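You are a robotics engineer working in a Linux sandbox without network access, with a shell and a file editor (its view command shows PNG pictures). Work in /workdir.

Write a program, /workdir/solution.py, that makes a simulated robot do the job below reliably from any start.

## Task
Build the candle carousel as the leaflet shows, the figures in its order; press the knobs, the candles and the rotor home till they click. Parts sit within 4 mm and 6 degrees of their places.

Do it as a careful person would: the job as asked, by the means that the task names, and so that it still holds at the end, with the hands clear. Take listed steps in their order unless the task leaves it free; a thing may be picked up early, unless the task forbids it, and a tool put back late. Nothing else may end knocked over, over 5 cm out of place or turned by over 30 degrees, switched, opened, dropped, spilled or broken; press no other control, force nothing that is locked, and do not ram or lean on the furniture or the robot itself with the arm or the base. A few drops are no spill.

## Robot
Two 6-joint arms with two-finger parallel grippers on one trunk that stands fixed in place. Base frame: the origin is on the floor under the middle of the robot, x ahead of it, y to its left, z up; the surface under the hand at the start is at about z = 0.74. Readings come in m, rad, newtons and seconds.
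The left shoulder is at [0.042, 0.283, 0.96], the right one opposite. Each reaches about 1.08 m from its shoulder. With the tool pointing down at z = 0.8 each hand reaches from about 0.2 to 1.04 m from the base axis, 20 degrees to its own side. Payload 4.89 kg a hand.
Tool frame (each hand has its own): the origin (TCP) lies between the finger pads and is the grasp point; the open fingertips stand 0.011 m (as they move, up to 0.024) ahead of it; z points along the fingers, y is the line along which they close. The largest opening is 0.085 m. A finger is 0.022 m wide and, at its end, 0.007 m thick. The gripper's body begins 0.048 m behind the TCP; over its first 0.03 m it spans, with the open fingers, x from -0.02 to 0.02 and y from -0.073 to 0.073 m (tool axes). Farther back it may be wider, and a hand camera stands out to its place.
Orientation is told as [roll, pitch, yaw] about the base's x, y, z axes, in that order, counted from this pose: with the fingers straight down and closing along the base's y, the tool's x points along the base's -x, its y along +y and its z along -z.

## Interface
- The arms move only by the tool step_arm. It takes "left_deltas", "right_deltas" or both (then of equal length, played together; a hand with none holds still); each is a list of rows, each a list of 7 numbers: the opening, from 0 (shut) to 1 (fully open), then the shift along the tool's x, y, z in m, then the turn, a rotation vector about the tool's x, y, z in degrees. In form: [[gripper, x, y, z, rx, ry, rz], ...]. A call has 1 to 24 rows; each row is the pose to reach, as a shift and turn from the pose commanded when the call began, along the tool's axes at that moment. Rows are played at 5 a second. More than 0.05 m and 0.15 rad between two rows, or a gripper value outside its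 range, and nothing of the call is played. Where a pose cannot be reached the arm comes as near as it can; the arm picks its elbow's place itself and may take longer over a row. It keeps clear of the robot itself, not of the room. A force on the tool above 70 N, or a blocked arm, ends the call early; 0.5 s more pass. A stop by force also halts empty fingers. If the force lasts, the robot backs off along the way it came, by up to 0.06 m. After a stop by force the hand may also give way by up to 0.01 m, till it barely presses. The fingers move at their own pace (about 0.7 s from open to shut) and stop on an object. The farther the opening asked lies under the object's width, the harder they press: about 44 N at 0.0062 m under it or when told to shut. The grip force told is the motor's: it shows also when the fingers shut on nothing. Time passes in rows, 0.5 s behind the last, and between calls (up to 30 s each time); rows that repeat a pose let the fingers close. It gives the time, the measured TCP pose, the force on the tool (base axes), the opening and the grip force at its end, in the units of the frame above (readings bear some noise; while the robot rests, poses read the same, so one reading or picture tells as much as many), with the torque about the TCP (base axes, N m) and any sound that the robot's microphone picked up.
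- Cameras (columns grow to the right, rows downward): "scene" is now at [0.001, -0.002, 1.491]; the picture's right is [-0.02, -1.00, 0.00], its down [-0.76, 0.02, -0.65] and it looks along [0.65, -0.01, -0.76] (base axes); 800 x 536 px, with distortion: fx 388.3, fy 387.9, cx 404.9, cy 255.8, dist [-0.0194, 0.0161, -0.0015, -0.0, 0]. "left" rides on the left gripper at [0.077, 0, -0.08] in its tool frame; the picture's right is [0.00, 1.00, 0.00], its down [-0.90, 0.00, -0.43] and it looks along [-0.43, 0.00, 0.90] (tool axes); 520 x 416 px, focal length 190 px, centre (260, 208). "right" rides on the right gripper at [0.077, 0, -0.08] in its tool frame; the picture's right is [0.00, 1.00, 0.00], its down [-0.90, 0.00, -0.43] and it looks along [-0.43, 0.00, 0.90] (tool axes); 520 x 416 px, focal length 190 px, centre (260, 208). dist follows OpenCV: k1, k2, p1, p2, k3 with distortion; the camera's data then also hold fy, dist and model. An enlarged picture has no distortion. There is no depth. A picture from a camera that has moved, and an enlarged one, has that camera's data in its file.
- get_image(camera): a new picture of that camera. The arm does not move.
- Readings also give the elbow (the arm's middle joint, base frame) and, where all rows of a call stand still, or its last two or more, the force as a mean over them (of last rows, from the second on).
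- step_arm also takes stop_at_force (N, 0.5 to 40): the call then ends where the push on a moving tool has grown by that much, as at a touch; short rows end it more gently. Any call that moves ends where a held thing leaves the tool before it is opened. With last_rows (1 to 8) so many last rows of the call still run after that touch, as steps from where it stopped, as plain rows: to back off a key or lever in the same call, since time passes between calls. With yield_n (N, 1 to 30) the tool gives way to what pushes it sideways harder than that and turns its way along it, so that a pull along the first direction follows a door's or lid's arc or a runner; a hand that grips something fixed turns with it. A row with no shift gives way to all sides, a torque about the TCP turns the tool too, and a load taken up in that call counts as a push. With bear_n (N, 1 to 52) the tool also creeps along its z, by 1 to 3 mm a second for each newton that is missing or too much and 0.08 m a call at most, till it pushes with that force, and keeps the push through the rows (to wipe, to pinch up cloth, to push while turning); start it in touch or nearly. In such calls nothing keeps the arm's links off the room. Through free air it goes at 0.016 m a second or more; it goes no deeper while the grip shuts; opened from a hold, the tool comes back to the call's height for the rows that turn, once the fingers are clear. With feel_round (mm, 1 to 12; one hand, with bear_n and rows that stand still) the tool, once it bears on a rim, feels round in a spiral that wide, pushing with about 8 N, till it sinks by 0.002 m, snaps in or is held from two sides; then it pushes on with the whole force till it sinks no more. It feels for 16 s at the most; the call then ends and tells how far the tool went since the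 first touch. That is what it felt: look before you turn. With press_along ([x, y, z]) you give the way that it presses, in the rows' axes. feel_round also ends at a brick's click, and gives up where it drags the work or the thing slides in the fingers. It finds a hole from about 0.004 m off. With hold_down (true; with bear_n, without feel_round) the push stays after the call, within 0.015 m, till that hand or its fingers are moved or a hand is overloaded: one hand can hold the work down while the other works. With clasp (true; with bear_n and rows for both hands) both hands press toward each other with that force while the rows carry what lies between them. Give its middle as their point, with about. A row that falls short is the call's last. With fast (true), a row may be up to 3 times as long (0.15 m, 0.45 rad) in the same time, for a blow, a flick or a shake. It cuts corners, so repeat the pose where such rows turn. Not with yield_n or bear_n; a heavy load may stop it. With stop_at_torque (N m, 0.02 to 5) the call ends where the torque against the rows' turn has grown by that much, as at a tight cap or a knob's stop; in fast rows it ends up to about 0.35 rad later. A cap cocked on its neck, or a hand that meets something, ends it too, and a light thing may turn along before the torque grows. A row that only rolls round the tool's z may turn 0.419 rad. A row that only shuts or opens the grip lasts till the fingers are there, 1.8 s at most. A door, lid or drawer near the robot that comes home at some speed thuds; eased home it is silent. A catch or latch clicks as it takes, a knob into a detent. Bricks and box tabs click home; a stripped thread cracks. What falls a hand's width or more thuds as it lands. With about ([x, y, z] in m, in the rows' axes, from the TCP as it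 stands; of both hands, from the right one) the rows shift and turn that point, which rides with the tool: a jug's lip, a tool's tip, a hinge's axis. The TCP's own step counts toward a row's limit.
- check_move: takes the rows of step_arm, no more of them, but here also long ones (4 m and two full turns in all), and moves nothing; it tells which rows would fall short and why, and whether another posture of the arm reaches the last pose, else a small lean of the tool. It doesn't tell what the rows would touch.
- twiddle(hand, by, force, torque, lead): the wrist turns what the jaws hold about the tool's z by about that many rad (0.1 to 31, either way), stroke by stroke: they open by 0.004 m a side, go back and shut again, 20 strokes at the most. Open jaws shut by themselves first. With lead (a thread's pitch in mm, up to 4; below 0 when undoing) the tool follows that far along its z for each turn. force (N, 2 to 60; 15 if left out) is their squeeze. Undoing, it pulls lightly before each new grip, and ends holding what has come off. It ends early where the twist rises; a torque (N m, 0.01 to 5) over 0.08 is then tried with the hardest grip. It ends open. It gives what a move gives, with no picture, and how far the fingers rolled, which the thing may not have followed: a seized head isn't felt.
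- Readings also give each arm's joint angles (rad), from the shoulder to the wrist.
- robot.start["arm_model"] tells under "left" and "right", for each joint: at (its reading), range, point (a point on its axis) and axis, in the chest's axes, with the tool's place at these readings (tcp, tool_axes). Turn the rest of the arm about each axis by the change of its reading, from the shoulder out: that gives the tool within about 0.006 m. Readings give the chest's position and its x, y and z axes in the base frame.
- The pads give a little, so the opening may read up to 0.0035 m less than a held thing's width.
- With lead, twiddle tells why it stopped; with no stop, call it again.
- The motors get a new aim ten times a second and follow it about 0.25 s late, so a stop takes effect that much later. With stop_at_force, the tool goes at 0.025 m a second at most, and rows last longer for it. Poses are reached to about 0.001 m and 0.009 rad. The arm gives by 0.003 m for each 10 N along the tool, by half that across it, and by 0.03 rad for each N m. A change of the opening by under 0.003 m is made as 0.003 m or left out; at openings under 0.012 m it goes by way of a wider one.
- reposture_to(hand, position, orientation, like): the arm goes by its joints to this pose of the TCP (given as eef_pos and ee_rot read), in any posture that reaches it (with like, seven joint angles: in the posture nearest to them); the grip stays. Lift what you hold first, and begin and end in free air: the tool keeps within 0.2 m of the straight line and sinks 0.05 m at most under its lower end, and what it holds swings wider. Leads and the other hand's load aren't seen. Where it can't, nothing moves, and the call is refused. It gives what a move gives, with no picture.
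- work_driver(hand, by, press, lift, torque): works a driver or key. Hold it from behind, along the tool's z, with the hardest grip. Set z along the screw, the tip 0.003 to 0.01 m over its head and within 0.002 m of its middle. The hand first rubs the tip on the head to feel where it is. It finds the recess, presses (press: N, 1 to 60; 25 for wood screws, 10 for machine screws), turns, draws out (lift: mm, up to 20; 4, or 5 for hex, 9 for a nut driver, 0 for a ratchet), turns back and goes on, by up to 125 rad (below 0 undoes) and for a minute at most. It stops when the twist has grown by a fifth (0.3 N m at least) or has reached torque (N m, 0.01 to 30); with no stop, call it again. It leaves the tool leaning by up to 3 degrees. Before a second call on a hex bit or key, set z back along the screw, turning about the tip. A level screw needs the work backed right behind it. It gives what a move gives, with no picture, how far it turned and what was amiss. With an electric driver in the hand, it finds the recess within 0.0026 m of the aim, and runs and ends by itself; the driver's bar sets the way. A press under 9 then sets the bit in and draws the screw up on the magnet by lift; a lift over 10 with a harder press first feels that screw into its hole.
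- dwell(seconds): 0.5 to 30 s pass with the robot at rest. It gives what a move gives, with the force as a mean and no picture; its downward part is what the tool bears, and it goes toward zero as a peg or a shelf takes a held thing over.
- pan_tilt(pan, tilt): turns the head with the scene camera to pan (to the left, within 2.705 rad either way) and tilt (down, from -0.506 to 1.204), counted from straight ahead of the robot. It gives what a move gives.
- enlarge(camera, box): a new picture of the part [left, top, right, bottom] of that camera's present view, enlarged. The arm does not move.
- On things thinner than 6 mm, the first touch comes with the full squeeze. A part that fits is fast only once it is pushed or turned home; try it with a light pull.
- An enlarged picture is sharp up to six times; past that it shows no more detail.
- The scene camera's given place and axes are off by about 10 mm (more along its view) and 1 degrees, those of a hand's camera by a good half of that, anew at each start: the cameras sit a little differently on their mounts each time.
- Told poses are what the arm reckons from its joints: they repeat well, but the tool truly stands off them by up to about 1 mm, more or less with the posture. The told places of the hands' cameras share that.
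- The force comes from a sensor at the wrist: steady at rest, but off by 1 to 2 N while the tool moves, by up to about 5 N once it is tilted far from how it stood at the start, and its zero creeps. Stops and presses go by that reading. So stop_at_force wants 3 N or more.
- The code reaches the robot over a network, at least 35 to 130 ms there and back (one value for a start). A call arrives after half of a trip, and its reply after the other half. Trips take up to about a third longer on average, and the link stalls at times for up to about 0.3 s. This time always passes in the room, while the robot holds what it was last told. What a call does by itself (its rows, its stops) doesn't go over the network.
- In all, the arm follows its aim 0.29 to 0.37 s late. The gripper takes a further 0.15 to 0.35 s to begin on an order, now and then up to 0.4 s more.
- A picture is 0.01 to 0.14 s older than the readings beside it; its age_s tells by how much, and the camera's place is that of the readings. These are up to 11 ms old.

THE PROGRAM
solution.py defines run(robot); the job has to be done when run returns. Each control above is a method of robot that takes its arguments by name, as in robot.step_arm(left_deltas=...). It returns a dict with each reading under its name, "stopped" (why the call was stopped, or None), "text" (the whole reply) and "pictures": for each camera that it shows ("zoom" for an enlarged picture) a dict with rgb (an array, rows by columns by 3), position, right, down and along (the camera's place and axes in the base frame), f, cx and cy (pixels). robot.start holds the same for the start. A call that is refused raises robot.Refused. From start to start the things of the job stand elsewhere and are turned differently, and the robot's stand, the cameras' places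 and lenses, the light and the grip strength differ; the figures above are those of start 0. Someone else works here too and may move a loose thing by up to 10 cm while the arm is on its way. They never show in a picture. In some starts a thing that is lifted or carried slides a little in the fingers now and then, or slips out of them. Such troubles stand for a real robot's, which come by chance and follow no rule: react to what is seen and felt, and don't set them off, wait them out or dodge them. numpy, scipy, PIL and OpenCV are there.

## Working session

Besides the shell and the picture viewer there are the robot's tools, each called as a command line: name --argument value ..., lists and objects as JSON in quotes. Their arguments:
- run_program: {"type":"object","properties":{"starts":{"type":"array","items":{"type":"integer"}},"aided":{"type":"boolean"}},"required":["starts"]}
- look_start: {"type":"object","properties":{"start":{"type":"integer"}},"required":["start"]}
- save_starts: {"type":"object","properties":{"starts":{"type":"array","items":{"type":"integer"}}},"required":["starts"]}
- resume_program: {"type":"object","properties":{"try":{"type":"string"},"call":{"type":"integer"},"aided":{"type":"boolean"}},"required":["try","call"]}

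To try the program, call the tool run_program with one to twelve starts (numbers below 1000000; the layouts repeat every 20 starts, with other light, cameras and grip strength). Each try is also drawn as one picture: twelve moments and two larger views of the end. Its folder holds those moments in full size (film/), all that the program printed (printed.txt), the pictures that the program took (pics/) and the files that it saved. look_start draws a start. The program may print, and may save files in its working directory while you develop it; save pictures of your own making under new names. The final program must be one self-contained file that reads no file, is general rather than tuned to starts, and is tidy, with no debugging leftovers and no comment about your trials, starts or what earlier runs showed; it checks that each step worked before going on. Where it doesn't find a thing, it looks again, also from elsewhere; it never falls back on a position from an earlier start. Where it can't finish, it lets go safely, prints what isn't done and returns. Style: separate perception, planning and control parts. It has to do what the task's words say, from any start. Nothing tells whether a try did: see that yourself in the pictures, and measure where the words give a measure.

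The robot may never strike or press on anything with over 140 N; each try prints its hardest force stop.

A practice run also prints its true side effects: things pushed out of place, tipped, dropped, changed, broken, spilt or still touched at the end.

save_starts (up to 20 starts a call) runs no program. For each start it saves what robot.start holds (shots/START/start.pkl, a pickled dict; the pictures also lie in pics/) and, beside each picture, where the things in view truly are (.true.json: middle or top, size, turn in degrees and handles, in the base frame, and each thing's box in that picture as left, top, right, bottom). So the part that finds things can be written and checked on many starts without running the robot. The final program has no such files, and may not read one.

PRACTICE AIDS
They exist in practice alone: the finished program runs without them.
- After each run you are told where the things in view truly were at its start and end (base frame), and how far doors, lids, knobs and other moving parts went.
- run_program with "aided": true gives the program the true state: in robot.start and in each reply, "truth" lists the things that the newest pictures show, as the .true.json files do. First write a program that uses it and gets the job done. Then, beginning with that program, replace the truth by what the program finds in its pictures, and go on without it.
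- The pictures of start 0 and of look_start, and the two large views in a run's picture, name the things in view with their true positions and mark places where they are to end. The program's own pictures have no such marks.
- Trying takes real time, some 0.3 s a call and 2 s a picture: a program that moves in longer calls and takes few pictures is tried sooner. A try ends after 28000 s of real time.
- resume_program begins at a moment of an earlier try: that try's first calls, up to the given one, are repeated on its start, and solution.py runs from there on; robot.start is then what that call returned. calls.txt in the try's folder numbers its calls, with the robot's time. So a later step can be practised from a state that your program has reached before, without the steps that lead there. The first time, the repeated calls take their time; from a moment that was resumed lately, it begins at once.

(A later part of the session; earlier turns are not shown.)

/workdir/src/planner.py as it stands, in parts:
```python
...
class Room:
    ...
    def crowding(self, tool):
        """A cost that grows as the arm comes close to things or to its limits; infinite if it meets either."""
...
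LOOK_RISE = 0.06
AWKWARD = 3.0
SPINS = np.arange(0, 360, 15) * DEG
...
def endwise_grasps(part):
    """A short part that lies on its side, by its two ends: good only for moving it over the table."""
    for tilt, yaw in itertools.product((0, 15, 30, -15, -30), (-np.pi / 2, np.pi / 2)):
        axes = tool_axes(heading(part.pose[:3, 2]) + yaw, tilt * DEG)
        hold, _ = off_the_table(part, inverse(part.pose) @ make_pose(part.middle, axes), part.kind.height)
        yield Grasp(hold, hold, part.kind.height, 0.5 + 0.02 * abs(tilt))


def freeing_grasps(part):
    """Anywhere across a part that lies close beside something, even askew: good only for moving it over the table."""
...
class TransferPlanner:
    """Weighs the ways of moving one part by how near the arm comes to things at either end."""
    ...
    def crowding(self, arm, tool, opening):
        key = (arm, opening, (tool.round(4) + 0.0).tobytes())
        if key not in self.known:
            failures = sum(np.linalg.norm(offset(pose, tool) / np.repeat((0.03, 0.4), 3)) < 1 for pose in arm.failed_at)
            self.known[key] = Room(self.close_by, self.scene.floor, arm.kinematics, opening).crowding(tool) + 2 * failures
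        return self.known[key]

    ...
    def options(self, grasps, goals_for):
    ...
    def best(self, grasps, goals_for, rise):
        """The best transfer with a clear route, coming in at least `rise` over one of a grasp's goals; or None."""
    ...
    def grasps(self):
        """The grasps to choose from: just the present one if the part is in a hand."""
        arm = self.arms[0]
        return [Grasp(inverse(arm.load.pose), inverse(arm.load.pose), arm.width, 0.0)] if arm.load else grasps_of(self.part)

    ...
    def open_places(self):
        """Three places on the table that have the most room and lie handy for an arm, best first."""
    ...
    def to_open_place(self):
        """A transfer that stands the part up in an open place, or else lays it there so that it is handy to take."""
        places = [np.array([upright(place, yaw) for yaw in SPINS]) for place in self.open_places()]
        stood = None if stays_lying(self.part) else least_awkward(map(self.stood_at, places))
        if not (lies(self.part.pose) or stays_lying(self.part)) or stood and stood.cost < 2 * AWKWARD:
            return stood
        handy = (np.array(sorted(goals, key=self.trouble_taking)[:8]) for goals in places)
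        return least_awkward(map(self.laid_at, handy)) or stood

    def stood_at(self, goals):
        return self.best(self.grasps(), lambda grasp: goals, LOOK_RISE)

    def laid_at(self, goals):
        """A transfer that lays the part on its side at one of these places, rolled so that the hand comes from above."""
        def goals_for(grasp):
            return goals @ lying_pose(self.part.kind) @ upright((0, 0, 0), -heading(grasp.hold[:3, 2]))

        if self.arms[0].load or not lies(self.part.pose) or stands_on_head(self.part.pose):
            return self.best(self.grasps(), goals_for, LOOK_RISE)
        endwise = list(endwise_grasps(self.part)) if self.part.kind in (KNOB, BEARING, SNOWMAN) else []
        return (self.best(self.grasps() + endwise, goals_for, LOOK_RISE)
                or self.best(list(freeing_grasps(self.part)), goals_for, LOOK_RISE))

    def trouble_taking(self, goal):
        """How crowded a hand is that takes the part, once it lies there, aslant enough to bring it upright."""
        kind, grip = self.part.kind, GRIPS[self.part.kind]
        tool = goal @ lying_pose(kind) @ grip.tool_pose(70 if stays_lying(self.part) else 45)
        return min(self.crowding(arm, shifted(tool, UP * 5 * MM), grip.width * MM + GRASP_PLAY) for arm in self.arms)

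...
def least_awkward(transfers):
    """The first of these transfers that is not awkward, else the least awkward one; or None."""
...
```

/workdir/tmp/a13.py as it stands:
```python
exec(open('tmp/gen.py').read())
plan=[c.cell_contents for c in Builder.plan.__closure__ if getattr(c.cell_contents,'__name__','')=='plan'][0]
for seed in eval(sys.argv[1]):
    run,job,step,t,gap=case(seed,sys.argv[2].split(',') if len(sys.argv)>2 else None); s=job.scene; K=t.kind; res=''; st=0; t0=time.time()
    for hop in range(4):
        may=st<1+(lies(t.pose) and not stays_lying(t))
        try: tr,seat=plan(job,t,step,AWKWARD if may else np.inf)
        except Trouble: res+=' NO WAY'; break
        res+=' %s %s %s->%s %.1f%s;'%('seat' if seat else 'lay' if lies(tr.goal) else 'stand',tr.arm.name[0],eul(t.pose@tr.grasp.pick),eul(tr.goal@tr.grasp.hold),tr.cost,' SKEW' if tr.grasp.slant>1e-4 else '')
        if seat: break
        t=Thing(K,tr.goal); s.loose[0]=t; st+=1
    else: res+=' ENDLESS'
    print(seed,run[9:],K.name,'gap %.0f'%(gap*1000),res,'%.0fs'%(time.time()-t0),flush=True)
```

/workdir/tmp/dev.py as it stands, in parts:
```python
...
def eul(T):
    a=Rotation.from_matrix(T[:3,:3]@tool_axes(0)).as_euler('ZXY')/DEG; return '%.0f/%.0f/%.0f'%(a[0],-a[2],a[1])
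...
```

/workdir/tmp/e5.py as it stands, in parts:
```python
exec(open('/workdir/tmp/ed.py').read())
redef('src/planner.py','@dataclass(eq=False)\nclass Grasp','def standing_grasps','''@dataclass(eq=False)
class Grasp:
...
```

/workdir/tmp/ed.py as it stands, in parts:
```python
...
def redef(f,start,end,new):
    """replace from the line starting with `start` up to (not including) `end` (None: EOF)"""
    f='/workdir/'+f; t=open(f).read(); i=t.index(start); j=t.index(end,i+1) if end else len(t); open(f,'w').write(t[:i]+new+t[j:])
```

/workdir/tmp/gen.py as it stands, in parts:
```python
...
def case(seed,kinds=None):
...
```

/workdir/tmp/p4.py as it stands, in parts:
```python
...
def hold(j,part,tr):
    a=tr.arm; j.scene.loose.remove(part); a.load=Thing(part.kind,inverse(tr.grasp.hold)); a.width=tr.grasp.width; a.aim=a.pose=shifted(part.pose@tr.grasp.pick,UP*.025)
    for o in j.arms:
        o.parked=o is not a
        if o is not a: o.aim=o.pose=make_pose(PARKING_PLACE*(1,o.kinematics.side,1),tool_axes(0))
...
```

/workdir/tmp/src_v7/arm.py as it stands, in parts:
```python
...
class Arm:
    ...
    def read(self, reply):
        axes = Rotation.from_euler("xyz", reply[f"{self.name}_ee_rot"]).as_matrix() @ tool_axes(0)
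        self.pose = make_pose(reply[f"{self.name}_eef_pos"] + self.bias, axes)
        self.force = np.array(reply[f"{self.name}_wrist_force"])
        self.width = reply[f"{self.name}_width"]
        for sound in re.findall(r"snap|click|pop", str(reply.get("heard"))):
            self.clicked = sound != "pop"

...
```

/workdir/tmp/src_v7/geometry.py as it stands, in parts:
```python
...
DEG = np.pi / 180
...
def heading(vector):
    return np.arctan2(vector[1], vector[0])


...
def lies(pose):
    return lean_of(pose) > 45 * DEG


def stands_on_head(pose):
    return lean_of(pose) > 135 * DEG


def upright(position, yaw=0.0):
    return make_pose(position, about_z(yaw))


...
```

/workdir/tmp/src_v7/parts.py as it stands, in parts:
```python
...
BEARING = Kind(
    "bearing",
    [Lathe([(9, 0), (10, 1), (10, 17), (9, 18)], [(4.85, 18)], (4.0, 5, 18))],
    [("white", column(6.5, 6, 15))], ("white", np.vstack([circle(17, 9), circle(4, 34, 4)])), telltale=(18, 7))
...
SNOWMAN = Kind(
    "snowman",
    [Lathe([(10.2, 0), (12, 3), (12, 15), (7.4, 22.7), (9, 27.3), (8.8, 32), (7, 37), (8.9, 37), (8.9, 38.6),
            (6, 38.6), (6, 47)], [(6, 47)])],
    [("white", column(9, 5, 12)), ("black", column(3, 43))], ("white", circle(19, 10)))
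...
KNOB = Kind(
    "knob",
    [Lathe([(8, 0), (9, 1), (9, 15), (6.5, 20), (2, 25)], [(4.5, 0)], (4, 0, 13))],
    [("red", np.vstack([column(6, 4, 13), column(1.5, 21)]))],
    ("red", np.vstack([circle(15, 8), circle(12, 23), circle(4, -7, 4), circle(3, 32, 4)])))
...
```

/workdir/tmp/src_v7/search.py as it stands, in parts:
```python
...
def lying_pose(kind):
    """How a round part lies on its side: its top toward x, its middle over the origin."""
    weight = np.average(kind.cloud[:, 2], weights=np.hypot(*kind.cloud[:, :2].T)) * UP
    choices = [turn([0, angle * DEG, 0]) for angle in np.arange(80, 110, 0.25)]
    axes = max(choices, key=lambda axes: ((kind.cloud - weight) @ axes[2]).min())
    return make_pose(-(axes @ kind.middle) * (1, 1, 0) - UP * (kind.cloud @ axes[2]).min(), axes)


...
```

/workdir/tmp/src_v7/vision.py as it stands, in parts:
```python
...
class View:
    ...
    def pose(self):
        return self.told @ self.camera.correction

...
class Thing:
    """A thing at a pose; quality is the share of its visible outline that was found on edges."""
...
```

View /workdir/tmp/a.png

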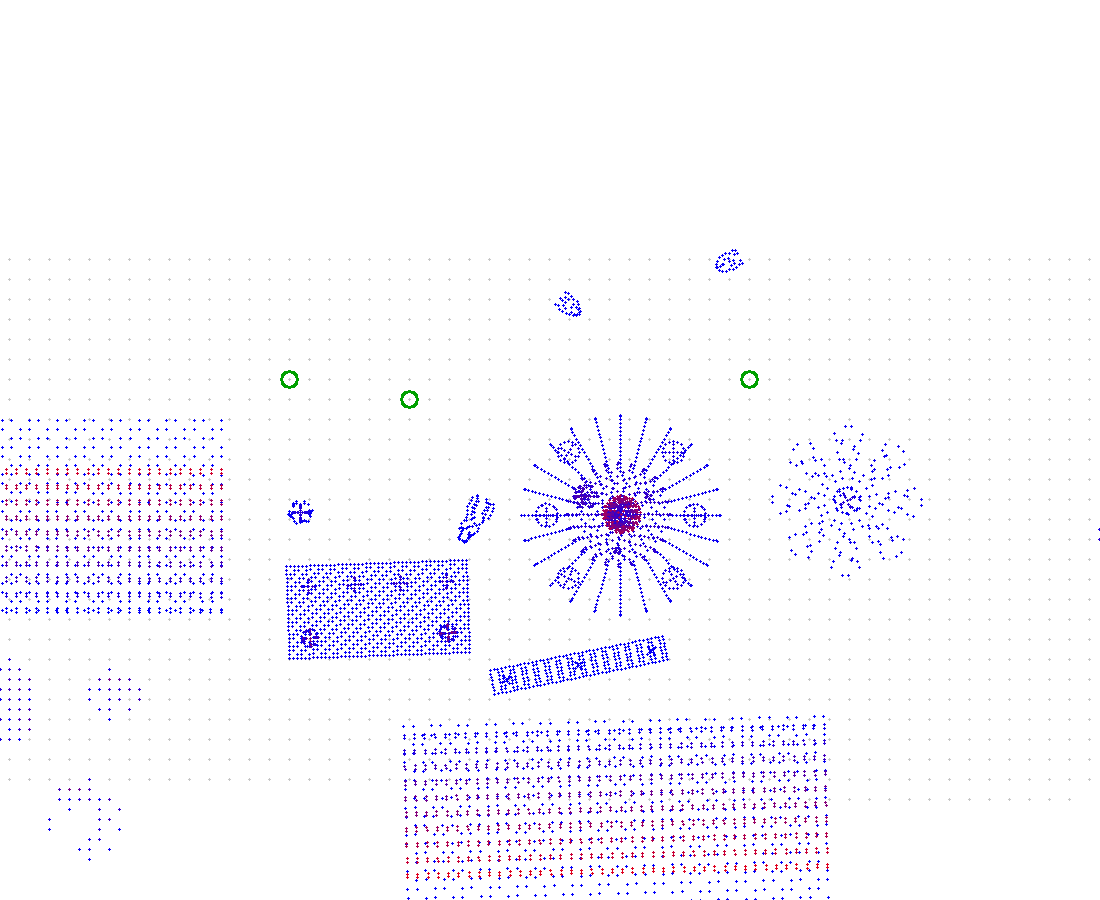

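```bash
cd /workdir; cat > tmp/a14.py <<'EOF'
exec(open('tmp/gen.py').read())
run,job,step,t,gap=case(12); s=job.scene
pl=TransferPlanner(job.arms,s,t)
tr=pl.to_open_place(); t=Thing(t.kind,tr.goal); s.loose[0]=t; print(t.middle*1000,heading(t.pose[:3,2])/DEG)
pl=TransferPlanner(job.arms,s,t)
for p in pl.open_places():
    goals=np.array([upright(p,y) for y in SPINS])
    print(p*1000,[round(pl.trouble_taking(g),1) for g in goals])
    opts=sorted(pl.options(pl.grasps(),lambda g:goals),key=lambda o:o.cost)
    print(len(opts),[(o.arm.name,eul(t.pose@o.grasp.pick),eul(o.goal@o.grasp.hold),round(o.cost,1)) for o in opts[:4]])
for g in pl.grasps():
    print(eul(t.pose@g.pick),eul(g.hold),'%.1f'%g.cost,[round(pl.crowding(a,t.pose@g.pick,g.opening),1) for a in job.arms])
EOF
python tmp/a14.py
```

```text
[700.  140.  750.6] 135.0
[700.  140.  739.9] [inf, inf, np.float64(16.1), np.float64(118.2), inf, inf, inf, inf, inf, np.float64(112.6), inf, inf, inf, inf, inf, inf, inf, inf, np.float64(6.0), np.float64(0.0), np.float64(1.6), inf, inf, inf]
0 []
[720.  260.  739.9] [inf, inf, np.float64(20.5), np.float64(53.1), inf, inf, inf, inf, inf, inf, inf, inf, inf, inf, inf, inf, inf, np.float64(0.0), np.float64(0.0), np.float64(0.0), np.float64(0.0), np.float64(43.5), inf, inf]
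0 []
[ 720.  -200.   739.9] [inf, inf, inf, inf, np.float64(1.1), np.float64(0.0), np.float64(0.0), np.float64(5.9), inf, inf, inf, np.float64(0.2), inf, inf, np.float64(1.2), np.float64(1.4), np.float64(123.2), np.float64(0.1), np.float64(0.1), np.float64(1.0), np.float64(68.0), inf, inf, inf]
5 [('right', '-45/38/0', '-74/-60/0', np.float64(14.0)), ('right', '-44/38/8', '-82/-60/0', np.float64(16.7)), ('right', '-44/38/8', '83/-60/0', np.float64(42.3)), ('right', '-45/38/0', '91/-60/0', np.float64(97.4))]
135/-8/0 -164/90/0 0.2 [np.float64(0.0), inf]
136/-8/-8 -172/90/0 1.3 [np.float64(0.0), inf]
134/-8/8 -156/90/0 1.3 [np.float64(8.6), inf]
137/-8/-15 -179/90/0 2.5 [np.float64(98.3), np.float64(124.7)]
133/-8/15 -149/90/0 2.5 [inf, inf]
-45/8/0 16/-90/0 0.6 [np.float64(0.0), inf]
-44/8/8 8/-90/0 1.7 [np.float64(0.0), inf]
-46/8/-8 24/-90/0 1.7 [np.float64(8.6), inf]
-43/8/15 1/-90/0 2.9 [np.float64(98.3), np.float64(124.7)]
-47/8/-15 31/-90/0 2.9 [inf, inf]
135/-18/0 -164/80/0 0.3 [np.float64(0.0), inf]
136/-18/-8 -172/80/0 1.4 [np.float64(0.1), inf]
134/-18/8 -156/80/0 1.4 [np.float64(1.6), inf]
137/-18/-15 -179/80/0 2.8 [inf, np.float64(59.9)]
133/-18/15 -149/80/0 2.8 [inf, inf]
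-45/18/0 16/-80/0 0.7 [np.float64(0.0), inf]
-44/18/8 8/-80/0 1.8 [np.float64(0.1), inf]
-46/18/-8 24/-80/0 1.8 [np.float64(1.6), inf]
-43/18/15 1/-80/0 3.2 [inf, np.float64(59.8)]
-47/18/-15 31/-80/0 3.2 [inf, inf]
135/-28/0 -164/70/-0 0.4 [np.float64(0.1), np.float64(79.2)]
136/-28/-8 -172/70/0 1.6 [np.float64(0.1), inf]
134/-28/8 -156/70/0 1.6 [np.float64(2.1), inf]
137/-28/-15 -179/70/0 3.2 [inf, inf]
133/-28/15 -149/70/0 3.2 [inf, inf]
-45/28/0 16/-70/0 0.8 [np.float64(0.1), np.float64(79.2)]
-44/28/8 8/-70/0 2.0 [np.float64(0.1), inf]
-46/28/-8 24/-70/0 2.0 [np.float64(2.1), inf]
-43/28/15 1/-70/0 3.6 [inf, inf]
-47/28/-15 31/-70/0 3.6 [inf, inf]
135/-38/0 -164/60/0 0.5 [np.float64(0.2), inf]
136/-38/-8 -172/60/0 1.9 [np.float64(11.7), inf]
134/-38/8 -156/60/0 1.9 [inf, inf]
137/-38/-15 -179/60/0 3.9 [inf, inf]
133/-38/15 -149/60/0 3.9 [inf, inf]
-45/38/0 16/-60/0 0.9 [np.float64(0.8), inf]
-44/38/8 8/-60/0 2.3 [np.float64(12.2), inf]
-46/38/-8 24/-60/0 2.3 [inf, inf]
-43/38/15 1/-60/0 4.3 [inf, inf]
-47/38/-15 31/-60/0 4.3 [inf, inf]
135/-53/-0 -164/45/0 0.6 [inf, inf]
136/-53/-8 -172/45/0 2.4 [inf, inf]
134/-53/8 -156/45/0 2.4 [inf, inf]
-45/53/0 16/-45/0 1.0 [inf, inf]
-44/53/8 8/-45/0 2.8 [inf, inf]
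-46/53/-8 24/-45/0 2.8 [inf, inf]
```

```bash
cd /workdir; cat > tmp/e1.py <<'EOF'
exec(open('tmp/ed.py').read())
redef('src/planner.py','        handy = (np.array(sorted(goals','    def stood_at','''        return least_awkward(map(self.laid_at, places)) or stood

''')
redef('src/planner.py','    def laid_at(self, goals):','    def trouble_taking','''    def laid_at(self, goals):
        """A transfer that lays the part on its side at the handiest of these goals, rolled so that the hand is on top."""
        troubles = np.minimum([self.trouble_taking(goal) for goal in goals], 10 * AWKWARD)
        goals = goals[troubles < troubles.min() + 1] @ lying_pose(self.part.kind)

        def goals_for(grasp):
            return goals @ upright((0, 0, 0), -heading(grasp.hold[:3, 2]))

        on_side = not self.arms[0].load and lies(self.part.pose) and not stands_on_head(self.part.pose)
        endwise = list(endwise_grasps(self.part)) if on_side and self.part.kind in (KNOB, BEARING, SNOWMAN) else []
        transfer = self.best(self.grasps() + endwise, goals_for, LOOK_RISE)
        if on_side and not transfer:
            transfer = self.best(list(freeing_grasps(self.part)), goals_for, LOOK_RISE)
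        return transfer and replace(transfer, cost=transfer.cost + troubles.min())

''')
EOF
python tmp/e1.py; ./mk "DEV['keys']=('Trouble','Error','NOT','END','TOP','WANTED','Not done'); DEV['maxrec']=14"; python tmp/a13.py "[0,12,88,87,58,60]"; (python tmp/a13.py "range(0,50)" > tmp/o1.txt &  python tmp/a13.py "range(50,100)" > tmp/o2.txt; wait); cat tmp/o1.txt tmp/o2.txt | awk '{n=0; for(i=1;i<=NF;i++) if ($i ~ /;$/ && $i+0>6) n=1; if (n || /ENDLESS|NO WAY/) print}'
```

```text
2810 lines
0 28 snowman gap 122  stand l 151/38/8->-77/-60/0 3.5; seat r 90/35/0->120/29/4 73.2; 2s
12 28 snowman gap 18  lay r 150/-8/0->-75/-8/0 1.3; stand l -75/-53/0->106/45/0 1.7; seat r -45/35/0->120/29/4 2.4; 6s
88 28 gnome gap 52  lay l 22/-10/0->-90/-10/0 1.8; seat r -90/-55/0->-102/46/3 2.9; 1s
87 28 post gap 2  lay r 33/-0/0->30/-0/0 0.9; seat l 30/-45/-8->5/45/-0 7.2; 4s
58 28 snowman gap 86  stand l 156/38/15->-88/-60/0 5.7; seat r -15/35/0->120/29/4 8.7; 2s
60 22 snowman gap 84  lay r 132/-0/0->135/-0/0 52.5; seat r -45/-53/0->-102/39/3 2.0; 2s
0 28 snowman gap 122  stand l 151/38/8->-77/-60/0 3.5; seat r 90/35/0->120/29/4 73.2; 3s
58 28 snowman gap 86  stand l 156/38/15->-88/-60/0 5.7; seat r -15/35/0->120/29/4 8.7; 3s
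60 22 snowman gap 84  lay r 132/-0/0->135/-0/0 52.5; seat r -45/-53/0->-102/39/3 2.0; 2s
87 28 post gap 2  lay r 33/-0/0->30/-0/0 0.9; seat l 30/-45/-8->5/45/-0 7.2; 4s
```

run_program --starts '[34,35,36,37,38,39]'

```text
start 34: the program ran to its end; ended at 1134 s after 727 calls; force stops 0; side effects: none; picture: runs/030_start34/film.png
truly, at the start (base frame, m): carousel base middle [0.566, -0.091, 0.756], turned -20.0 degrees; spindle bearing middle [0.394, -0.377, 0.749], turned 154.0 degrees; carousel spindle middle [0.727, -0.341, 0.832], turned 88.0 degrees; carousel turntable middle [0.576, 0.201, 0.752], turned -77.0 degrees; wooden fir middle [0.784, -0.418, 0.766], turned -171.0 degrees; wooden snowman middle [0.54, -0.31, 0.763], turned 60.0 degrees; wooden gnome middle [0.461, -0.321, 0.766], turned -165.0 degrees; carousel post middle [0.729, -0.272, 0.819], turned 88.0 degrees; carousel post middle [0.724, -0.41, 0.819], turned 88.0 degrees; carousel crossbar middle [0.764, -0.067, 0.745], turned -91.0 degrees; post knob middle [0.856, -0.331, 0.749], turned 152.0 degrees; post knob middle [0.617, -0.274, 0.749], turned -102.0 degrees; carousel rotor middle [0.73, 0.135, 0.761], turned 90.0 degrees; carousel candle middle [0.677, -0.27, 0.778], turned 88.0 degrees; carousel candle middle [0.675, -0.316, 0.778], turned 88.0 degrees; carousel candle middle [0.674, -0.362, 0.778], turned 88.0 degrees
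truly, at the end (base frame, m): carousel base middle [0.566, -0.091, 0.756], turned -20.0 degrees; carousel spindle middle [0.566, -0.092, 0.85], turned 86.0 degrees; carousel turntable middle [0.566, -0.091, 0.796], turned -74.0 degrees; wooden fir middle [0.592, -0.116, 0.816], turned -161.0 degrees; wooden snowman middle [0.575, -0.056, 0.815], turned 40.0 degrees; wooden gnome middle [0.531, -0.101, 0.817], turned 130.0 degrees; carousel post middle [0.497, -0.066, 0.832], turned 85.0 degrees; carousel post middle [0.636, -0.117, 0.832], turned 85.0 degrees; carousel crossbar middle [0.567, -0.091, 0.888], turned -21.0 degrees; post knob middle [0.521, -0.318, 0.749], turned 60.0 degrees; post knob middle [0.636, -0.117, 0.906], turned 82.0 degrees; carousel rotor middle [0.73, 0.135, 0.761], turned 90.0 degrees; carousel candle middle [0.677, -0.27, 0.778], turned 88.0 degrees; carousel candle middle [0.675, -0.316, 0.778], turned 88.0 degrees; carousel candle middle [0.674, -0.362, 0.778], turned 88.0 degrees; carousel candle middle [0.672, -0.408, 0.778], turned 88.0 degrees
Trouble: the fir is not home.
Trouble: the base is not where it was.
Trouble: the base is not where it was.
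Trouble: the base is not where it was.
Trouble: the base is not where it was.
Trouble: the base is not where it was.
Trouble: the base is not where it was.
Trouble: the base is not where it was.
Trouble: the base is not where it was.
Trouble: the base is not where it was.
Trouble: the base is not where it was.
Not done: knob, candle, candle, candle, candle, rotor.
END t=1134 open ['knob', 'candle', 'candle', 'candle', 'candle', 'rotor']

real 1421 s, cpu 86, calls 727, pics 307

start 35: the program ran to its end; ended at 989 s after 773 calls; force stops 0; side effects: none; picture: runs/030_start35/film.png
truly, at the start (base frame, m): carousel base middle [0.615, 0.072, 0.756], turned -83.0 degrees; spindle bearing middle [0.412, -0.149, 0.749], turned 57.0 degrees; carousel spindle middle [0.72, -0.194, 0.832], turned 74.0 degrees; carousel turntable middle [0.422, 0.19, 0.752], turned 169.0 degrees; wooden fir middle [0.471, -0.024, 0.766], turned -31.0 degrees; wooden snowman middle [0.516, -0.145, 0.763], turned -135.0 degrees; wooden gnome middle [0.848, -0.218, 0.766], turned -38.0 degrees; carousel post middle [0.739, -0.127, 0.819], turned 74.0 degrees; carousel post middle [0.701, -0.26, 0.819], turned 74.0 degrees; carousel crossbar middle [0.761, 0.043, 0.745], turned -90.0 degrees; post knob middle [0.531, -0.071, 0.749], turned -152.0 degrees; post knob middle [0.426, -0.104, 0.749], turned -142.0 degrees; carousel rotor middle [0.68, 0.319, 0.761], turned 65.0 degrees; carousel candle middle [0.689, -0.113, 0.778], turned 74.0 degrees; carousel candle middle [0.676, -0.157, 0.778], turned 74.0 degrees; carousel candle middle [0.663, -0.201, 0.778], turned 74.0 degrees
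truly, at the end (base frame, m): carousel base middle [0.615, 0.072, 0.756], turned -83.0 degrees; carousel spindle middle [0.614, 0.072, 0.85], turned 67.0 degrees; carousel turntable middle [0.614, 0.072, 0.796], turned 160.0 degrees; wooden fir middle [0.637, 0.044, 0.817], turned -24.0 degrees; wooden snowman middle [0.626, 0.106, 0.815], turned -144.0 degrees; wooden gnome middle [0.578, 0.065, 0.816], turned -107.0 degrees; carousel post middle [0.624, -0.001, 0.832], turned 67.0 degrees; carousel post middle [0.606, 0.146, 0.832], turned 67.0 degrees; carousel crossbar middle [0.614, 0.073, 0.888], turned -83.0 degrees; post knob middle [0.606, 0.146, 0.906], turned 52.0 degrees; post knob middle [0.624, -0.001, 0.906], turned -41.0 degrees; carousel rotor middle [0.612, 0.071, 0.947], turned 52.0 degrees; carousel candle middle [0.671, 0.132, 0.791], turned 96.0 degrees; carousel candle middle [0.683, 0.027, 0.791], turned 81.0 degrees; carousel candle middle [0.558, 0.013, 0.791], turned 82.0 degrees; carousel candle middle [0.546, 0.118, 0.791], turned 98.0 degrees
END t=989 open []

real 1340 s, cpu 86, calls 773, pics 287

start 36: the program ran to its end; ended at 1362 s after 992 calls; force stops 0; side effects: none; picture: runs/030_start36/film.png
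truly, at the start (base frame, m): carousel base middle [0.629, -0.038, 0.756], turned -4.0 degrees; spindle bearing middle [0.847, -0.389, 0.749], turned 171.0 degrees; carousel spindle middle [0.738, -0.258, 0.832], turned 103.0 degrees; carousel turntable middle [0.449, 0.181, 0.752], turned 43.0 degrees; wooden fir middle [0.449, -0.292, 0.766], turned -22.0 degrees; wooden snowman middle [0.594, -0.27, 0.763], turned 47.0 degrees; wooden gnome middle [0.436, -0.125, 0.766], turned 104.0 degrees; carousel post middle [0.722, -0.191, 0.819], turned 103.0 degrees; carousel post middle [0.754, -0.326, 0.819], turned 103.0 degrees; carousel crossbar middle [0.784, -0.049, 0.745], turned 92.0 degrees; post knob middle [0.5, -0.294, 0.749], turned -117.0 degrees; post knob middle [0.484, -0.079, 0.749], turned -33.0 degrees; carousel rotor middle [0.65, 0.191, 0.761], turned 121.0 degrees; carousel candle middle [0.672, -0.203, 0.778], turned 103.0 degrees; carousel candle middle [0.682, -0.248, 0.778], turned 103.0 degrees; carousel candle middle [0.693, -0.293, 0.778], turned 103.0 degrees
truly, at the end (base frame, m): carousel base middle [0.629, -0.038, 0.756], turned -4.0 degrees; spindle bearing middle [0.628, -0.038, 0.767], turned 168.0 degrees; carousel spindle middle [0.63, -0.039, 0.85], turned 103.0 degrees; carousel turntable middle [0.629, -0.038, 0.796], turned 58.0 degrees; wooden fir middle [0.661, -0.058, 0.816], turned 35.0 degrees; wooden snowman middle [0.631, -0.003, 0.815], turned 39.0 degrees; wooden gnome middle [0.598, -0.056, 0.817], turned 146.0 degrees; carousel post middle [0.556, -0.034, 0.832], turned 101.0 degrees; carousel post middle [0.703, -0.043, 0.832], turned 101.0 degrees; carousel crossbar middle [0.629, -0.038, 0.888], turned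 -4.0 degrees; post knob middle [0.555, -0.034, 0.906], turned -84.0 degrees; post knob middle [0.703, -0.043, 0.906], turned 118.0 degrees; carousel rotor middle [0.63, -0.041, 0.947], turned 132.0 degrees; carousel candle middle [0.678, -0.104, 0.791], turned 87.0 degrees; carousel candle middle [0.573, -0.097, 0.791], turned 101.0 degrees; carousel candle middle [0.58, 0.028, 0.791], turned 129.0 degrees
Trouble: the fir is not home.
[363]   NOT HOME fir [-1.1  0.3  5.  -7.2 -0.7  0. ]
Trouble: the knob slipped out of the fingers.
[668]  recovered; loose: WANTED ['knob']
Trouble: no knob was found.
END t=1362 open []

real 1752 s, cpu 131, calls 992, pics 396

start 37: the program ran to its end; ended at 2234 s after 1496 calls; force stops 0; side effects: none; picture: runs/030_start37/film.png
truly, at the start (base frame, m): carousel base middle [0.699, -0.046, 0.756], turned -90.0 degrees; spindle bearing middle [0.563, -0.163, 0.749], turned 145.0 degrees; carousel spindle middle [0.873, -0.284, 0.832], turned 94.0 degrees; carousel turntable middle [0.565, 0.178, 0.752], turned 73.0 degrees; wooden fir middle [0.736, -0.343, 0.766], turned -65.0 degrees; wooden snowman middle [0.721, -0.271, 0.763], turned 76.0 degrees; wooden gnome middle [0.945, -0.331, 0.766], turned 16.0 degrees; carousel post middle [0.868, -0.215, 0.819], turned 94.0 degrees; carousel post middle [0.878, -0.353, 0.819], turned 94.0 degrees; carousel crossbar middle [0.862, -0.028, 0.745], turned -70.0 degrees; post knob middle [0.532, 0.002, 0.749], turned -52.0 degrees; post knob middle [0.623, -0.243, 0.749], turned 165.0 degrees; carousel rotor middle [0.728, 0.261, 0.761], turned -92.0 degrees; carousel candle middle [0.816, -0.219, 0.778], turned 94.0 degrees; carousel candle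 middle [0.82, -0.265, 0.778], turned 94.0 degrees; carousel candle middle [0.823, -0.311, 0.778], turned 94.0 degrees
truly, at the end (base frame, m): carousel base middle [0.699, -0.046, 0.756], turned -90.0 degrees; spindle bearing middle [0.699, -0.046, 0.767], turned 145.0 degrees; carousel spindle middle [0.693, -0.049, 0.85], turned 90.0 degrees; carousel turntable middle [0.697, -0.047, 0.796], turned 95.0 degrees; wooden fir middle [0.48, -0.18, 0.766], turned -67.0 degrees; wooden snowman middle [0.675, -0.019, 0.814], turned 76.0 degrees; wooden gnome middle [0.68, -0.081, 0.814], turned -14.0 degrees; carousel post middle [0.868, -0.215, 0.819], turned 94.0 degrees; carousel post middle [0.878, -0.353, 0.819], turned 94.0 degrees; carousel crossbar middle [0.862, -0.028, 0.745], turned -70.0 degrees; post knob middle [0.532, 0.002, 0.749], turned -52.0 degrees; post knob middle [0.623, -0.243, 0.749], turned 165.0 degrees; carousel rotor middle [0.728, 0.261, 0.761], turned -92.0 degrees; carousel candle middle [0.816, -0.219, 0.778], turned 94.0 degrees; carousel candle middle [0.82, -0.265, 0.778], turned 94.0 degrees; carousel candle middle [0.823, -0.311, 0.778], turned 94.0 degrees
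Trouble: the fir could not be taken.
Trouble: the fir could not be taken.
Trouble: the fir could not be taken.
Trouble: the fir could not be taken.
Trouble: the fir could not be taken.
Trouble: the fir could not be taken.
Trouble: the fir could not be taken.
Trouble: the fir could not be taken.
Trouble: the fir could not be taken.
Trouble: the fir could not be taken.
Not done: fir, post, post, crossbar, knob, knob, candle, candle, candle, candle, rotor.
END t=2234 open ['fir', 'post', 'post', 'crossbar', 'knob', 'knob', 'candle', 'candle', 'candle', 'candle', 'rotor']

real 2250 s, cpu 183, calls 1496, pics 465

start 38: the program ran to its end; ended at 1103 s after 860 calls; force stops 0; side effects: none; picture: runs/030_start38/film.png
truly, at the start (base frame, m): carousel base middle [0.604, 0.074, 0.756], turned -90.0 degrees; spindle bearing middle [0.581, -0.173, 0.749], turned -145.0 degrees; carousel spindle middle [0.763, -0.162, 0.832], turned 79.0 degrees; carousel turntable middle [0.502, 0.283, 0.752], turned -96.0 degrees; wooden fir middle [0.392, -0.002, 0.766], turned 161.0 degrees; wooden snowman middle [0.487, -0.179, 0.763], turned -154.0 degrees; wooden gnome middle [0.517, -0.058, 0.766], turned 78.0 degrees; carousel post middle [0.776, -0.094, 0.819], turned 79.0 degrees; carousel post middle [0.75, -0.23, 0.819], turned 79.0 degrees; carousel crossbar middle [0.767, 0.097, 0.745], turned -90.0 degrees; post knob middle [0.434, -0.245, 0.749], turned -174.0 degrees; post knob middle [0.462, 0.034, 0.749], turned -148.0 degrees; carousel rotor middle [0.689, 0.297, 0.761], turned 76.0 degrees; carousel candle middle [0.725, -0.084, 0.778], turned 79.0 degrees; carousel candle middle [0.716, -0.129, 0.778], turned 79.0 degrees;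 carousel candle middle [0.707, -0.174, 0.778], turned 79.0 degrees
truly, at the end (base frame, m): carousel base middle [0.604, 0.073, 0.756], turned -90.0 degrees; spindle bearing middle [0.604, 0.073, 0.767], turned -149.0 degrees; carousel spindle middle [0.605, 0.072, 0.85], turned 75.0 degrees; carousel turntable middle [0.605, 0.073, 0.796], turned -84.0 degrees; wooden fir middle [0.627, 0.043, 0.816], turned 56.0 degrees; wooden snowman middle [0.62, 0.106, 0.815], turned -153.0 degrees; wooden gnome middle [0.57, 0.068, 0.817], turned 137.0 degrees; carousel post middle [0.604, -0.001, 0.832], turned 74.0 degrees; carousel post middle [0.604, 0.147, 0.832], turned 74.0 degrees; carousel crossbar middle [0.604, 0.072, 0.888], turned -90.0 degrees; post knob middle [0.604, -0.001, 0.906], turned -46.0 degrees; post knob middle [0.604, 0.147, 0.906], turned 58.0 degrees; carousel rotor middle [0.605, 0.07, 0.947], turned 90.0 degrees; carousel candle middle [0.667, 0.126, 0.791], turned 76.0 degrees; carousel candle middle [0.666, 0.02, 0.791], turned 135.0 degrees; carousel candle middle [0.541, 0.021, 0.791], turned 75.0 degrees
END t=1103 open []

real 1445 s, cpu 83, calls 860, pics 294

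start 39: the program ran to its end; ended at 926 s after 758 calls; force stops 0; side effects: none; picture: runs/030_start39/film.png
truly, at the start (base frame, m): carousel base middle [0.668, -0.019, 0.756], turned -89.0 degrees; spindle bearing middle [0.643, -0.319, 0.749], turned 36.0 degrees; carousel spindle middle [0.82, -0.242, 0.832], turned 89.0 degrees; carousel turntable middle [0.478, 0.147, 0.752], turned 21.0 degrees; wooden fir middle [0.825, 0.018, 0.766], turned 2.0 degrees; wooden snowman middle [0.533, -0.24, 0.763], turned 161.0 degrees; wooden gnome middle [0.569, -0.151, 0.766], turned 13.0 degrees; carousel post middle [0.821, -0.173, 0.819], turned 89.0 degrees; carousel post middle [0.819, -0.311, 0.819], turned 89.0 degrees; carousel crossbar middle [0.484, -0.045, 0.745], turned 95.0 degrees; post knob middle [0.417, -0.254, 0.749], turned -8.0 degrees; post knob middle [0.592, -0.254, 0.749], turned 47.0 degrees; carousel rotor middle [0.746, 0.193, 0.761], turned 103.0 degrees; carousel candle middle [0.769, -0.172, 0.778], turned 89.0 degrees; carousel candle middle [0.769, -0.218, 0.778], turned 89.0 degrees; carousel candle middle [0.768, -0.264, 0.778], turned 89.0 degrees
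truly, at the end (base frame, m): carousel base middle [0.669, -0.019, 0.756], turned -88.0 degrees; carousel spindle middle [0.669, -0.018, 0.85], turned 89.0 degrees; carousel turntable middle [0.67, -0.018, 0.796], turned 25.0 degrees; wooden fir middle [0.685, -0.051, 0.817], turned 34.0 degrees; wooden snowman middle [0.69, 0.012, 0.814], turned 165.0 degrees; wooden gnome middle [0.633, -0.015, 0.817], turned 45.0 degrees; carousel post middle [0.671, -0.093, 0.832], turned 92.0 degrees; carousel post middle [0.667, 0.055, 0.832], turned 92.0 degrees; carousel crossbar middle [0.668, -0.018, 0.888], turned 92.0 degrees; post knob middle [0.671, -0.093, 0.906], turned 166.0 degrees; post knob middle [0.667, 0.055, 0.906], turned -163.0 degrees; carousel rotor middle [0.668, -0.016, 0.947], turned 91.0 degrees; carousel candle middle [0.73, 0.035, 0.791], turned 92.0 degrees; carousel candle middle [0.733, -0.07, 0.791], turned 92.0 degrees; carousel candle middle [0.607, -0.074, 0.791], turned 2.0 degrees; carousel candle middle [0.604, 0.032, 0.791], turned 167.0 degrees
END t=926 open []

real 1224 s, cpu 80, calls 758, pics 289
```

```bash
cd /workdir; grep -n "Trouble\| plan \|built \|UNDO\|NOT HOME\|STEP" runs/030_start34/full.txt | tail -50; grep -n -B12 -m1 "base is not where" runs/030_start34/full.txt
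```

```text
18:[96]  built bearing [0.3 0.4 0. ] lean 0.4
19:[96] STEP 1 spindle 
20:[96]  plan spindle right pick 88/-0/0 place 85/-0/-0 cost 0.2 
35:[131]  built spindle [ 0.3 -0.6 -0. ] lean 0.2
36:[131] STEP 2 turntable 
37:[131]  plan turntable right pick 133/42/0 place 130/42/-0 cost 0.9 
54:[173]  built turntable [-0.2 -0.9  0. ] lean 0.6
55:[173] STEP 3 gnome 
56:[173]  plan gnome right pick 90/35/0 place 25/35/1 cost 1.0 
119:[227]  built gnome [-0.1  0.2  0. ] lean 6.5
120:[227] STEP 4 snowman 
121:[227]  plan snowman right pick -75/35/0 place -96/33/7 cost 1.0 
188:[281]  built snowman [-2.4  3.   0. ] lean 5.3
189:[281] STEP 5 fir 
190:[281]  plan fir right pick 120/35/0 place 130/29/-1 cost 1.0 
268:Trouble: the fir is not home.
275:[355] STEP 6 post 
276:[355]  plan post right pick -62/-0/0 place -65/0/0 cost 0.3 
290:[391]  built post [0.2 0.4 0. ] lean 0.1
291:[391] STEP 7 post 
292:[391]  plan post right pick 28/-0/0 place 25/0/-0 cost 0.3 
306:[426]  built post [ 0.4 -0.3  0. ] lean 0.2
307:[426] STEP 8 crossbar 
308:[426]  plan crossbar right pick -91/-0/0 place -20/0/-0 cost 0.5 
340:[478]  built crossbar [0.5 0.4 0. ] lean 1.8
341:[478] STEP 9 knob 
342:[478]  plan knob right pick -131/-30/0 place -95/60/2 cost 1.0 
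357:[518]  built knob [ 0.1 -0.7  0. ] lean 1.0
358:[518] STEP 10 knob 
359:[518]  plan knob right pick 77/15/0 place 60/-0/0 cost 1.1 STAGING
367:[537]  plan knob right pick -30/-0/0 place 70/-90/-0 cost 1.2 
373:Trouble: the base is not where it was.
382:[566] STEP 10 knob 
384:Trouble: the base is not where it was.
393:[584] STEP 10 knob 
395:Trouble: the base is not where it was.
404:[602] STEP 10 knob 
406:Trouble: the base is not where it was.
415:[620] STEP 10 knob 
417:Trouble: the base is not where it was.
426:[638] STEP 10 knob 
428:Trouble: the base is not where it was.
437:[656] STEP 10 knob 
439:Trouble: the base is not where it was.
448:[674] STEP 10 knob 
450:Trouble: the base is not where it was.
459:[692] STEP 10 knob 
461:Trouble: the base is not where it was.
470:[710] STEP 10 knob 
472:Trouble: the base is not where it was.
361-[526]   fit#216 take knob q0.99 [-0.3  0.2  0.  -0.  -0.  -0.3]
362-[526]   fit#217 take knob q0.93 [-0.1 -0.1  0.2  0.   0.  -0.3]
363-[528]   fit#218 measure_gripped knob q0.99 [ 0.1  0.2 -0.1  0.   0.  -0. ]
364-[531]   fit#219 refined knob q1.00 [ 0.1  0.1 -0.1  0.1 -0.  -0. ]
365-[531]   fit#220 refined knob q1.00 [ 0.2  0.5 -0.6  0.3 -0.2 -0. ]
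366-[534]   play 8 4 False F [0.4 0.4 1.1] w24.8 err [0.3 0.4 0. ] part [  48.9 -231.4    8.8]
367-[537]  plan knob right pick -30/-0/0 place 70/-90/-0 cost 1.2 
368-[541]   fit#221 measure_resting knob q0.92 [ 0. -0.  0. -0. -0. -0.]
369-[545]   fit#222 take knob q0.99 [-0.1  0.3  0.1 -0.  -0.   0.1]
370-[545]   fit#223 take knob q0.95 [-0.1  0.1  0.1 -0.  -0.   0.1]
371-[547]   fit#224 measure_gripped knob q0.97 [-0.1 -0.1  0.  -0.   0.  -0. ]
372-[555]   fit#225 sharpen base q0.00 [0. 0. 0. 0. 0. 0.]
373:Trouble: the base is not where it was.
```

```bash
cd /workdir; grep -n "Trouble\| plan \|built \|UNDO\|NOT HOME\|STEP\|measure_resting" runs/030_start37/full.txt | sed -n 10,60p; cat tmp/lg.py tmp/pp.py
```

```text
37:[135]  plan turntable right pick 58/42/0 place 75/42/0 cost 0.9 
38:[139]   fit#21 measure_resting turntable q0.87 [ 0.  0.  0. -0.  0.  0.]
54:[175]  built turntable [ 0.3 -0.2  0. ] lean 3.3
55:[175] STEP 3 gnome 
56:[175]  plan gnome right pick -75/25/0 place -75/25/0 cost 2.3 STAGING
57:[180]   fit#32 measure_resting gnome q0.97 [-0.  0.  0.  0.  0. -0.]
64:[195]  plan gnome right pick 90/35/-0 place 60/32/-1 cost 1.0 
65:[200]   fit#38 measure_resting gnome q0.97 [-0. -0.  0.  0.  0. -0.]
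135:[252]  built gnome [-0.3 -0.2 -0. ] lean 7.3
136:[252] STEP 4 snowman 
137:[252]  plan snowman right pick -45/35/-0 place -45/33/7 cost 0.9 
138:[256]   fit#81 measure_resting snowman q0.94 [-0.  0.  0.  0.  0. -0.]
204:[306]  built snowman [-0.5 -1.  -0. ] lean 5.1
205:[306] STEP 5 fir 
206:[306]  plan fir right pick -30/15/0 place -30/15/0 cost 0.4 STAGING
207:[310]   fit#122 measure_resting fir q0.94 [-0.  0.  0. -0. -0.  0.]
214:[324]  plan fir right pick 150/-0/-0 place 150/-0/0 cost 0.2 STAGING
215:[329]   fit#128 measure_resting fir q0.95 [-0. -0.  0.  0.  0. -0.]
222:[343]  plan fir right pick 45/-0/0 place 45/-0/0 cost 0.2 STAGING
223:[347]   fit#134 measure_resting fir q0.93 [ 0. -0.  0. -0. -0. -0.]
230:[361]  plan fir right pick 135/-0/0 place 135/-0/0 cost 0.2 STAGING
231:[365]   fit#140 measure_resting fir q0.88 [-0.  0.  0.  0. -0. -0.]
238:[379]  plan fir right pick -105/-0/-0 place -105/-0/0 cost 0.2 STAGING
239:[384]   fit#146 measure_resting fir q0.90 [-0.   0.   0.1 -0.   0.   0. ]
246:[398]  plan fir right pick 30/-0/0 place 30/-0/0 cost 0.2 STAGING
247:[403]   fit#152 measure_resting fir q0.93 [ 0. -0.  0. -0. -0. -0.]
254:Trouble: the fir could not be taken.
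259:[427] STEP 5 fir 
260:[427]  plan fir right pick 150/-0/0 place 150/-0/0 cost 0.2 STAGING
261:[431]   fit#161 measure_resting fir q0.94 [-0. -0. -0.  0.  0. -0.]
268:[445]  plan fir right pick -0/0/-0 place -0/-0/0 cost 0.2 STAGING
269:[450]   fit#167 measure_resting fir q0.94 [ 0.  0. -0. -0.  0.  0.]
276:[464]  plan fir right pick 120/-0/-0 place 120/-0/0 cost 0.2 STAGING
277:[469]   fit#173 measure_resting fir q0.95 [-0.  0. -0.  0.  0. -0.]
284:[483]  plan fir right pick -60/-0/0 place -60/-0/0 cost 0.2 STAGING
285:[488]   fit#179 measure_resting fir q0.93 [ 0. -0. -0. -0.  0.  0.]
292:[502]  plan fir right pick -120/-0/0 place -120/-0/0 cost 0.2 STAGING
293:[506]   fit#185 measure_resting fir q0.91 [-0.  0.  0. -0.  0.  0.]
300:[520]  plan fir right pick -45/0/-0 place -45/-0/0 cost 0.2 STAGING
301:[524]   fit#191 measure_resting fir q0.95 [-0.  0.  0.  0.  0. -0.]
308:Trouble: the fir could not be taken.
313:[548] STEP 5 fir 
314:[548]  plan fir right pick 105/-0/0 place 105/-0/0 cost 0.2 STAGING
315:[552]   fit#200 measure_resting fir q0.90 [-0.  0.  0.  0. -0. -0.]
322:[566]  plan fir right pick 30/0/0 place 30/-0/0 cost 0.2 STAGING
323:[570]   fit#206 measure_resting fir q0.95 [-0. -0. -0. -0.  0.  0.]
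330:[584]  plan fir right pick 60/-0/-0 place 60/-0/0 cost 0.2 STAGING
331:[588]   fit#212 measure_resting fir q0.92 [-0.  0. -0. -0. -0.  0.]
338:[602]  plan fir right pick 30/0/-0 place 30/-0/0 cost 0.2 STAGING
339:[606]   fit#218 measure_resting fir q0.95 [-0. -0.  0. -0.  0.  0.]
346:[620]  plan fir right pick 15/-0/-0 place 15/-0/0 cost 0.2 STAGING
import sys,os; os.environ['OMP_NUM_THREADS']='1'; os.environ['OPENBLAS_NUM_THREADS']='1'
sys.path.insert(0,'/workdir/src')
from planner import *
import pickle,time,glob,json
np.set_printoptions(precision=2,suppress=True,linewidth=190)
KINDS={k.name:k for k in list(globals().values()) if isinstance(k,Kind)}
def rundir(s): return sorted(glob.glob('/workdir/runs/%s*'%s))[-1] if not os.path.isdir('/workdir/runs/'+s) else '/workdir/runs/'+s
def getlog(s): d=rundir(s); L=pickle.load(open(d+'/log.pkl','rb')); L['dir']=d; return L
def picfile(d,n):
    f=glob.glob(d+'/pics/%03d_*.png'%n); return f[0] if f else None
def picture(L,n): return cv2.imdecode(L['pics'][n],1) if 'pics' in L else cv2.imread(sorted(glob.glob(L['dir']+'/pics/*_zoom.png'))[[e[0] for e in L['log'] if e[1]=='enlarge'].index(n)])
def mkview(L,r,cam=None):
    if cam is None:
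        cam=Camera.__new__(Camera); cam.mount=r['mount']; cam.correction=r['corr'].copy(); cam.table_tone=r['tone']
    v=View(dict(r['pic'],rgb=picture(L,r['n'])[...,::-1].copy()),cam,r['opening'],r['load'] and Thing(KINDS[r['load'][0]],r['load'][1])); v.n=r['n']; return v
def getfit(L,i):
    F=L['fits'][i]; return F,[mkview(L,r) for r in F['views']],Thing(KINDS[F['kind']],F['pose'],F['q']),[Thing(KINDS[k],p) for k,p in F['others']]
def overlay(v,things,scale=1,others=(),text=''):
    im=cv2.resize(v.rgb[...,::-1],None,fx=scale,fy=scale,interpolation=cv2.INTER_CUBIC).copy()
    for t in things:
        P,T=v.outline(t.kind,t.pose,others)
        if not len(P): continue
        W=transform(t.pose,P); uv=v.project(W); _,g,c=v.match(W,T@t.pose[:3,:3].T,2)
        for p,ok in zip(uv,(c>.5)&(abs(g)<1.3)): cv2.circle(im,tuple(np.round(((p+.5)*scale-.5)*8).astype(int)),8,(0,255,0) if ok else (255,0,255),-1,cv2.LINE_AA,3)
    cv2.putText(im,text,(4,16),0,.5,(255,255,0),2)
    return im
def sheet(ims,cols,f='/workdir/tmp/a.png'):
    h=max(i.shape[0] for i in ims); w=max(i.shape[1] for i in ims); M=np.zeros((-(-len(ims)//cols)*h,min(cols,len(ims))*w,3),np.uint8)
    for k,i in enumerate(ims): M[k//cols*h:k//cols*h+i.shape[0],k%cols*w:k%cols*w+i.shape[1]]=i
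    cv2.imwrite(f,M)
def vec(T): return np.r_[T[:3,3]*1000,turn_vector(T[:3,:3])/DEG]
def dvec(a,b): return np.r_[(b[:3,3]-a[:3,3])*1000,turn_vector(b[:3,:3]@a[:3,:3].T)/DEG]
if __name__=='__main__' and len(sys.argv)>2 and sys.argv[0].endswith('lg.py'):
    L=getlog(sys.argv[1]); ims=[]
    for a in sys.argv[2:]:
        i,*w=a.split(':'); F,V,t,o=getfit(L,int(i))
        for k,v in enumerate(V):
            if not w or str(k) in w[0]: ims.append(overlay(v,[t],1,o,'#%s %s %s q%.2f n%d'%(i,F['who'],F['kind'],F['q'],v.n)))
    sheet(ims,3 if len(ims)!=4 else 2)
exec(open('/workdir/tmp/lg.py').read().split("if __name__")[0])
L=getlog(sys.argv[1]); lo,hi=int(sys.argv[2]),int(sys.argv[3]); sc=float(sys.argv[4]) if len(sys.argv)>4 else .75
ims=[]
for n in sorted(L['pics']):
    if lo<=n<=hi:
        im=cv2.resize(picture(L,n),None,fx=sc,fy=sc,interpolation=cv2.INTER_AREA); e=[x for x in L['log'] if x[0]==n][0]
        cv2.putText(im,'n%d %s'%(n,e[2].get('camera')),(4,16),0,.5,(255,255,0),2); ims.append(im)
sheet(ims,int(sys.argv[5]) if len(sys.argv)>5 else 4)
```

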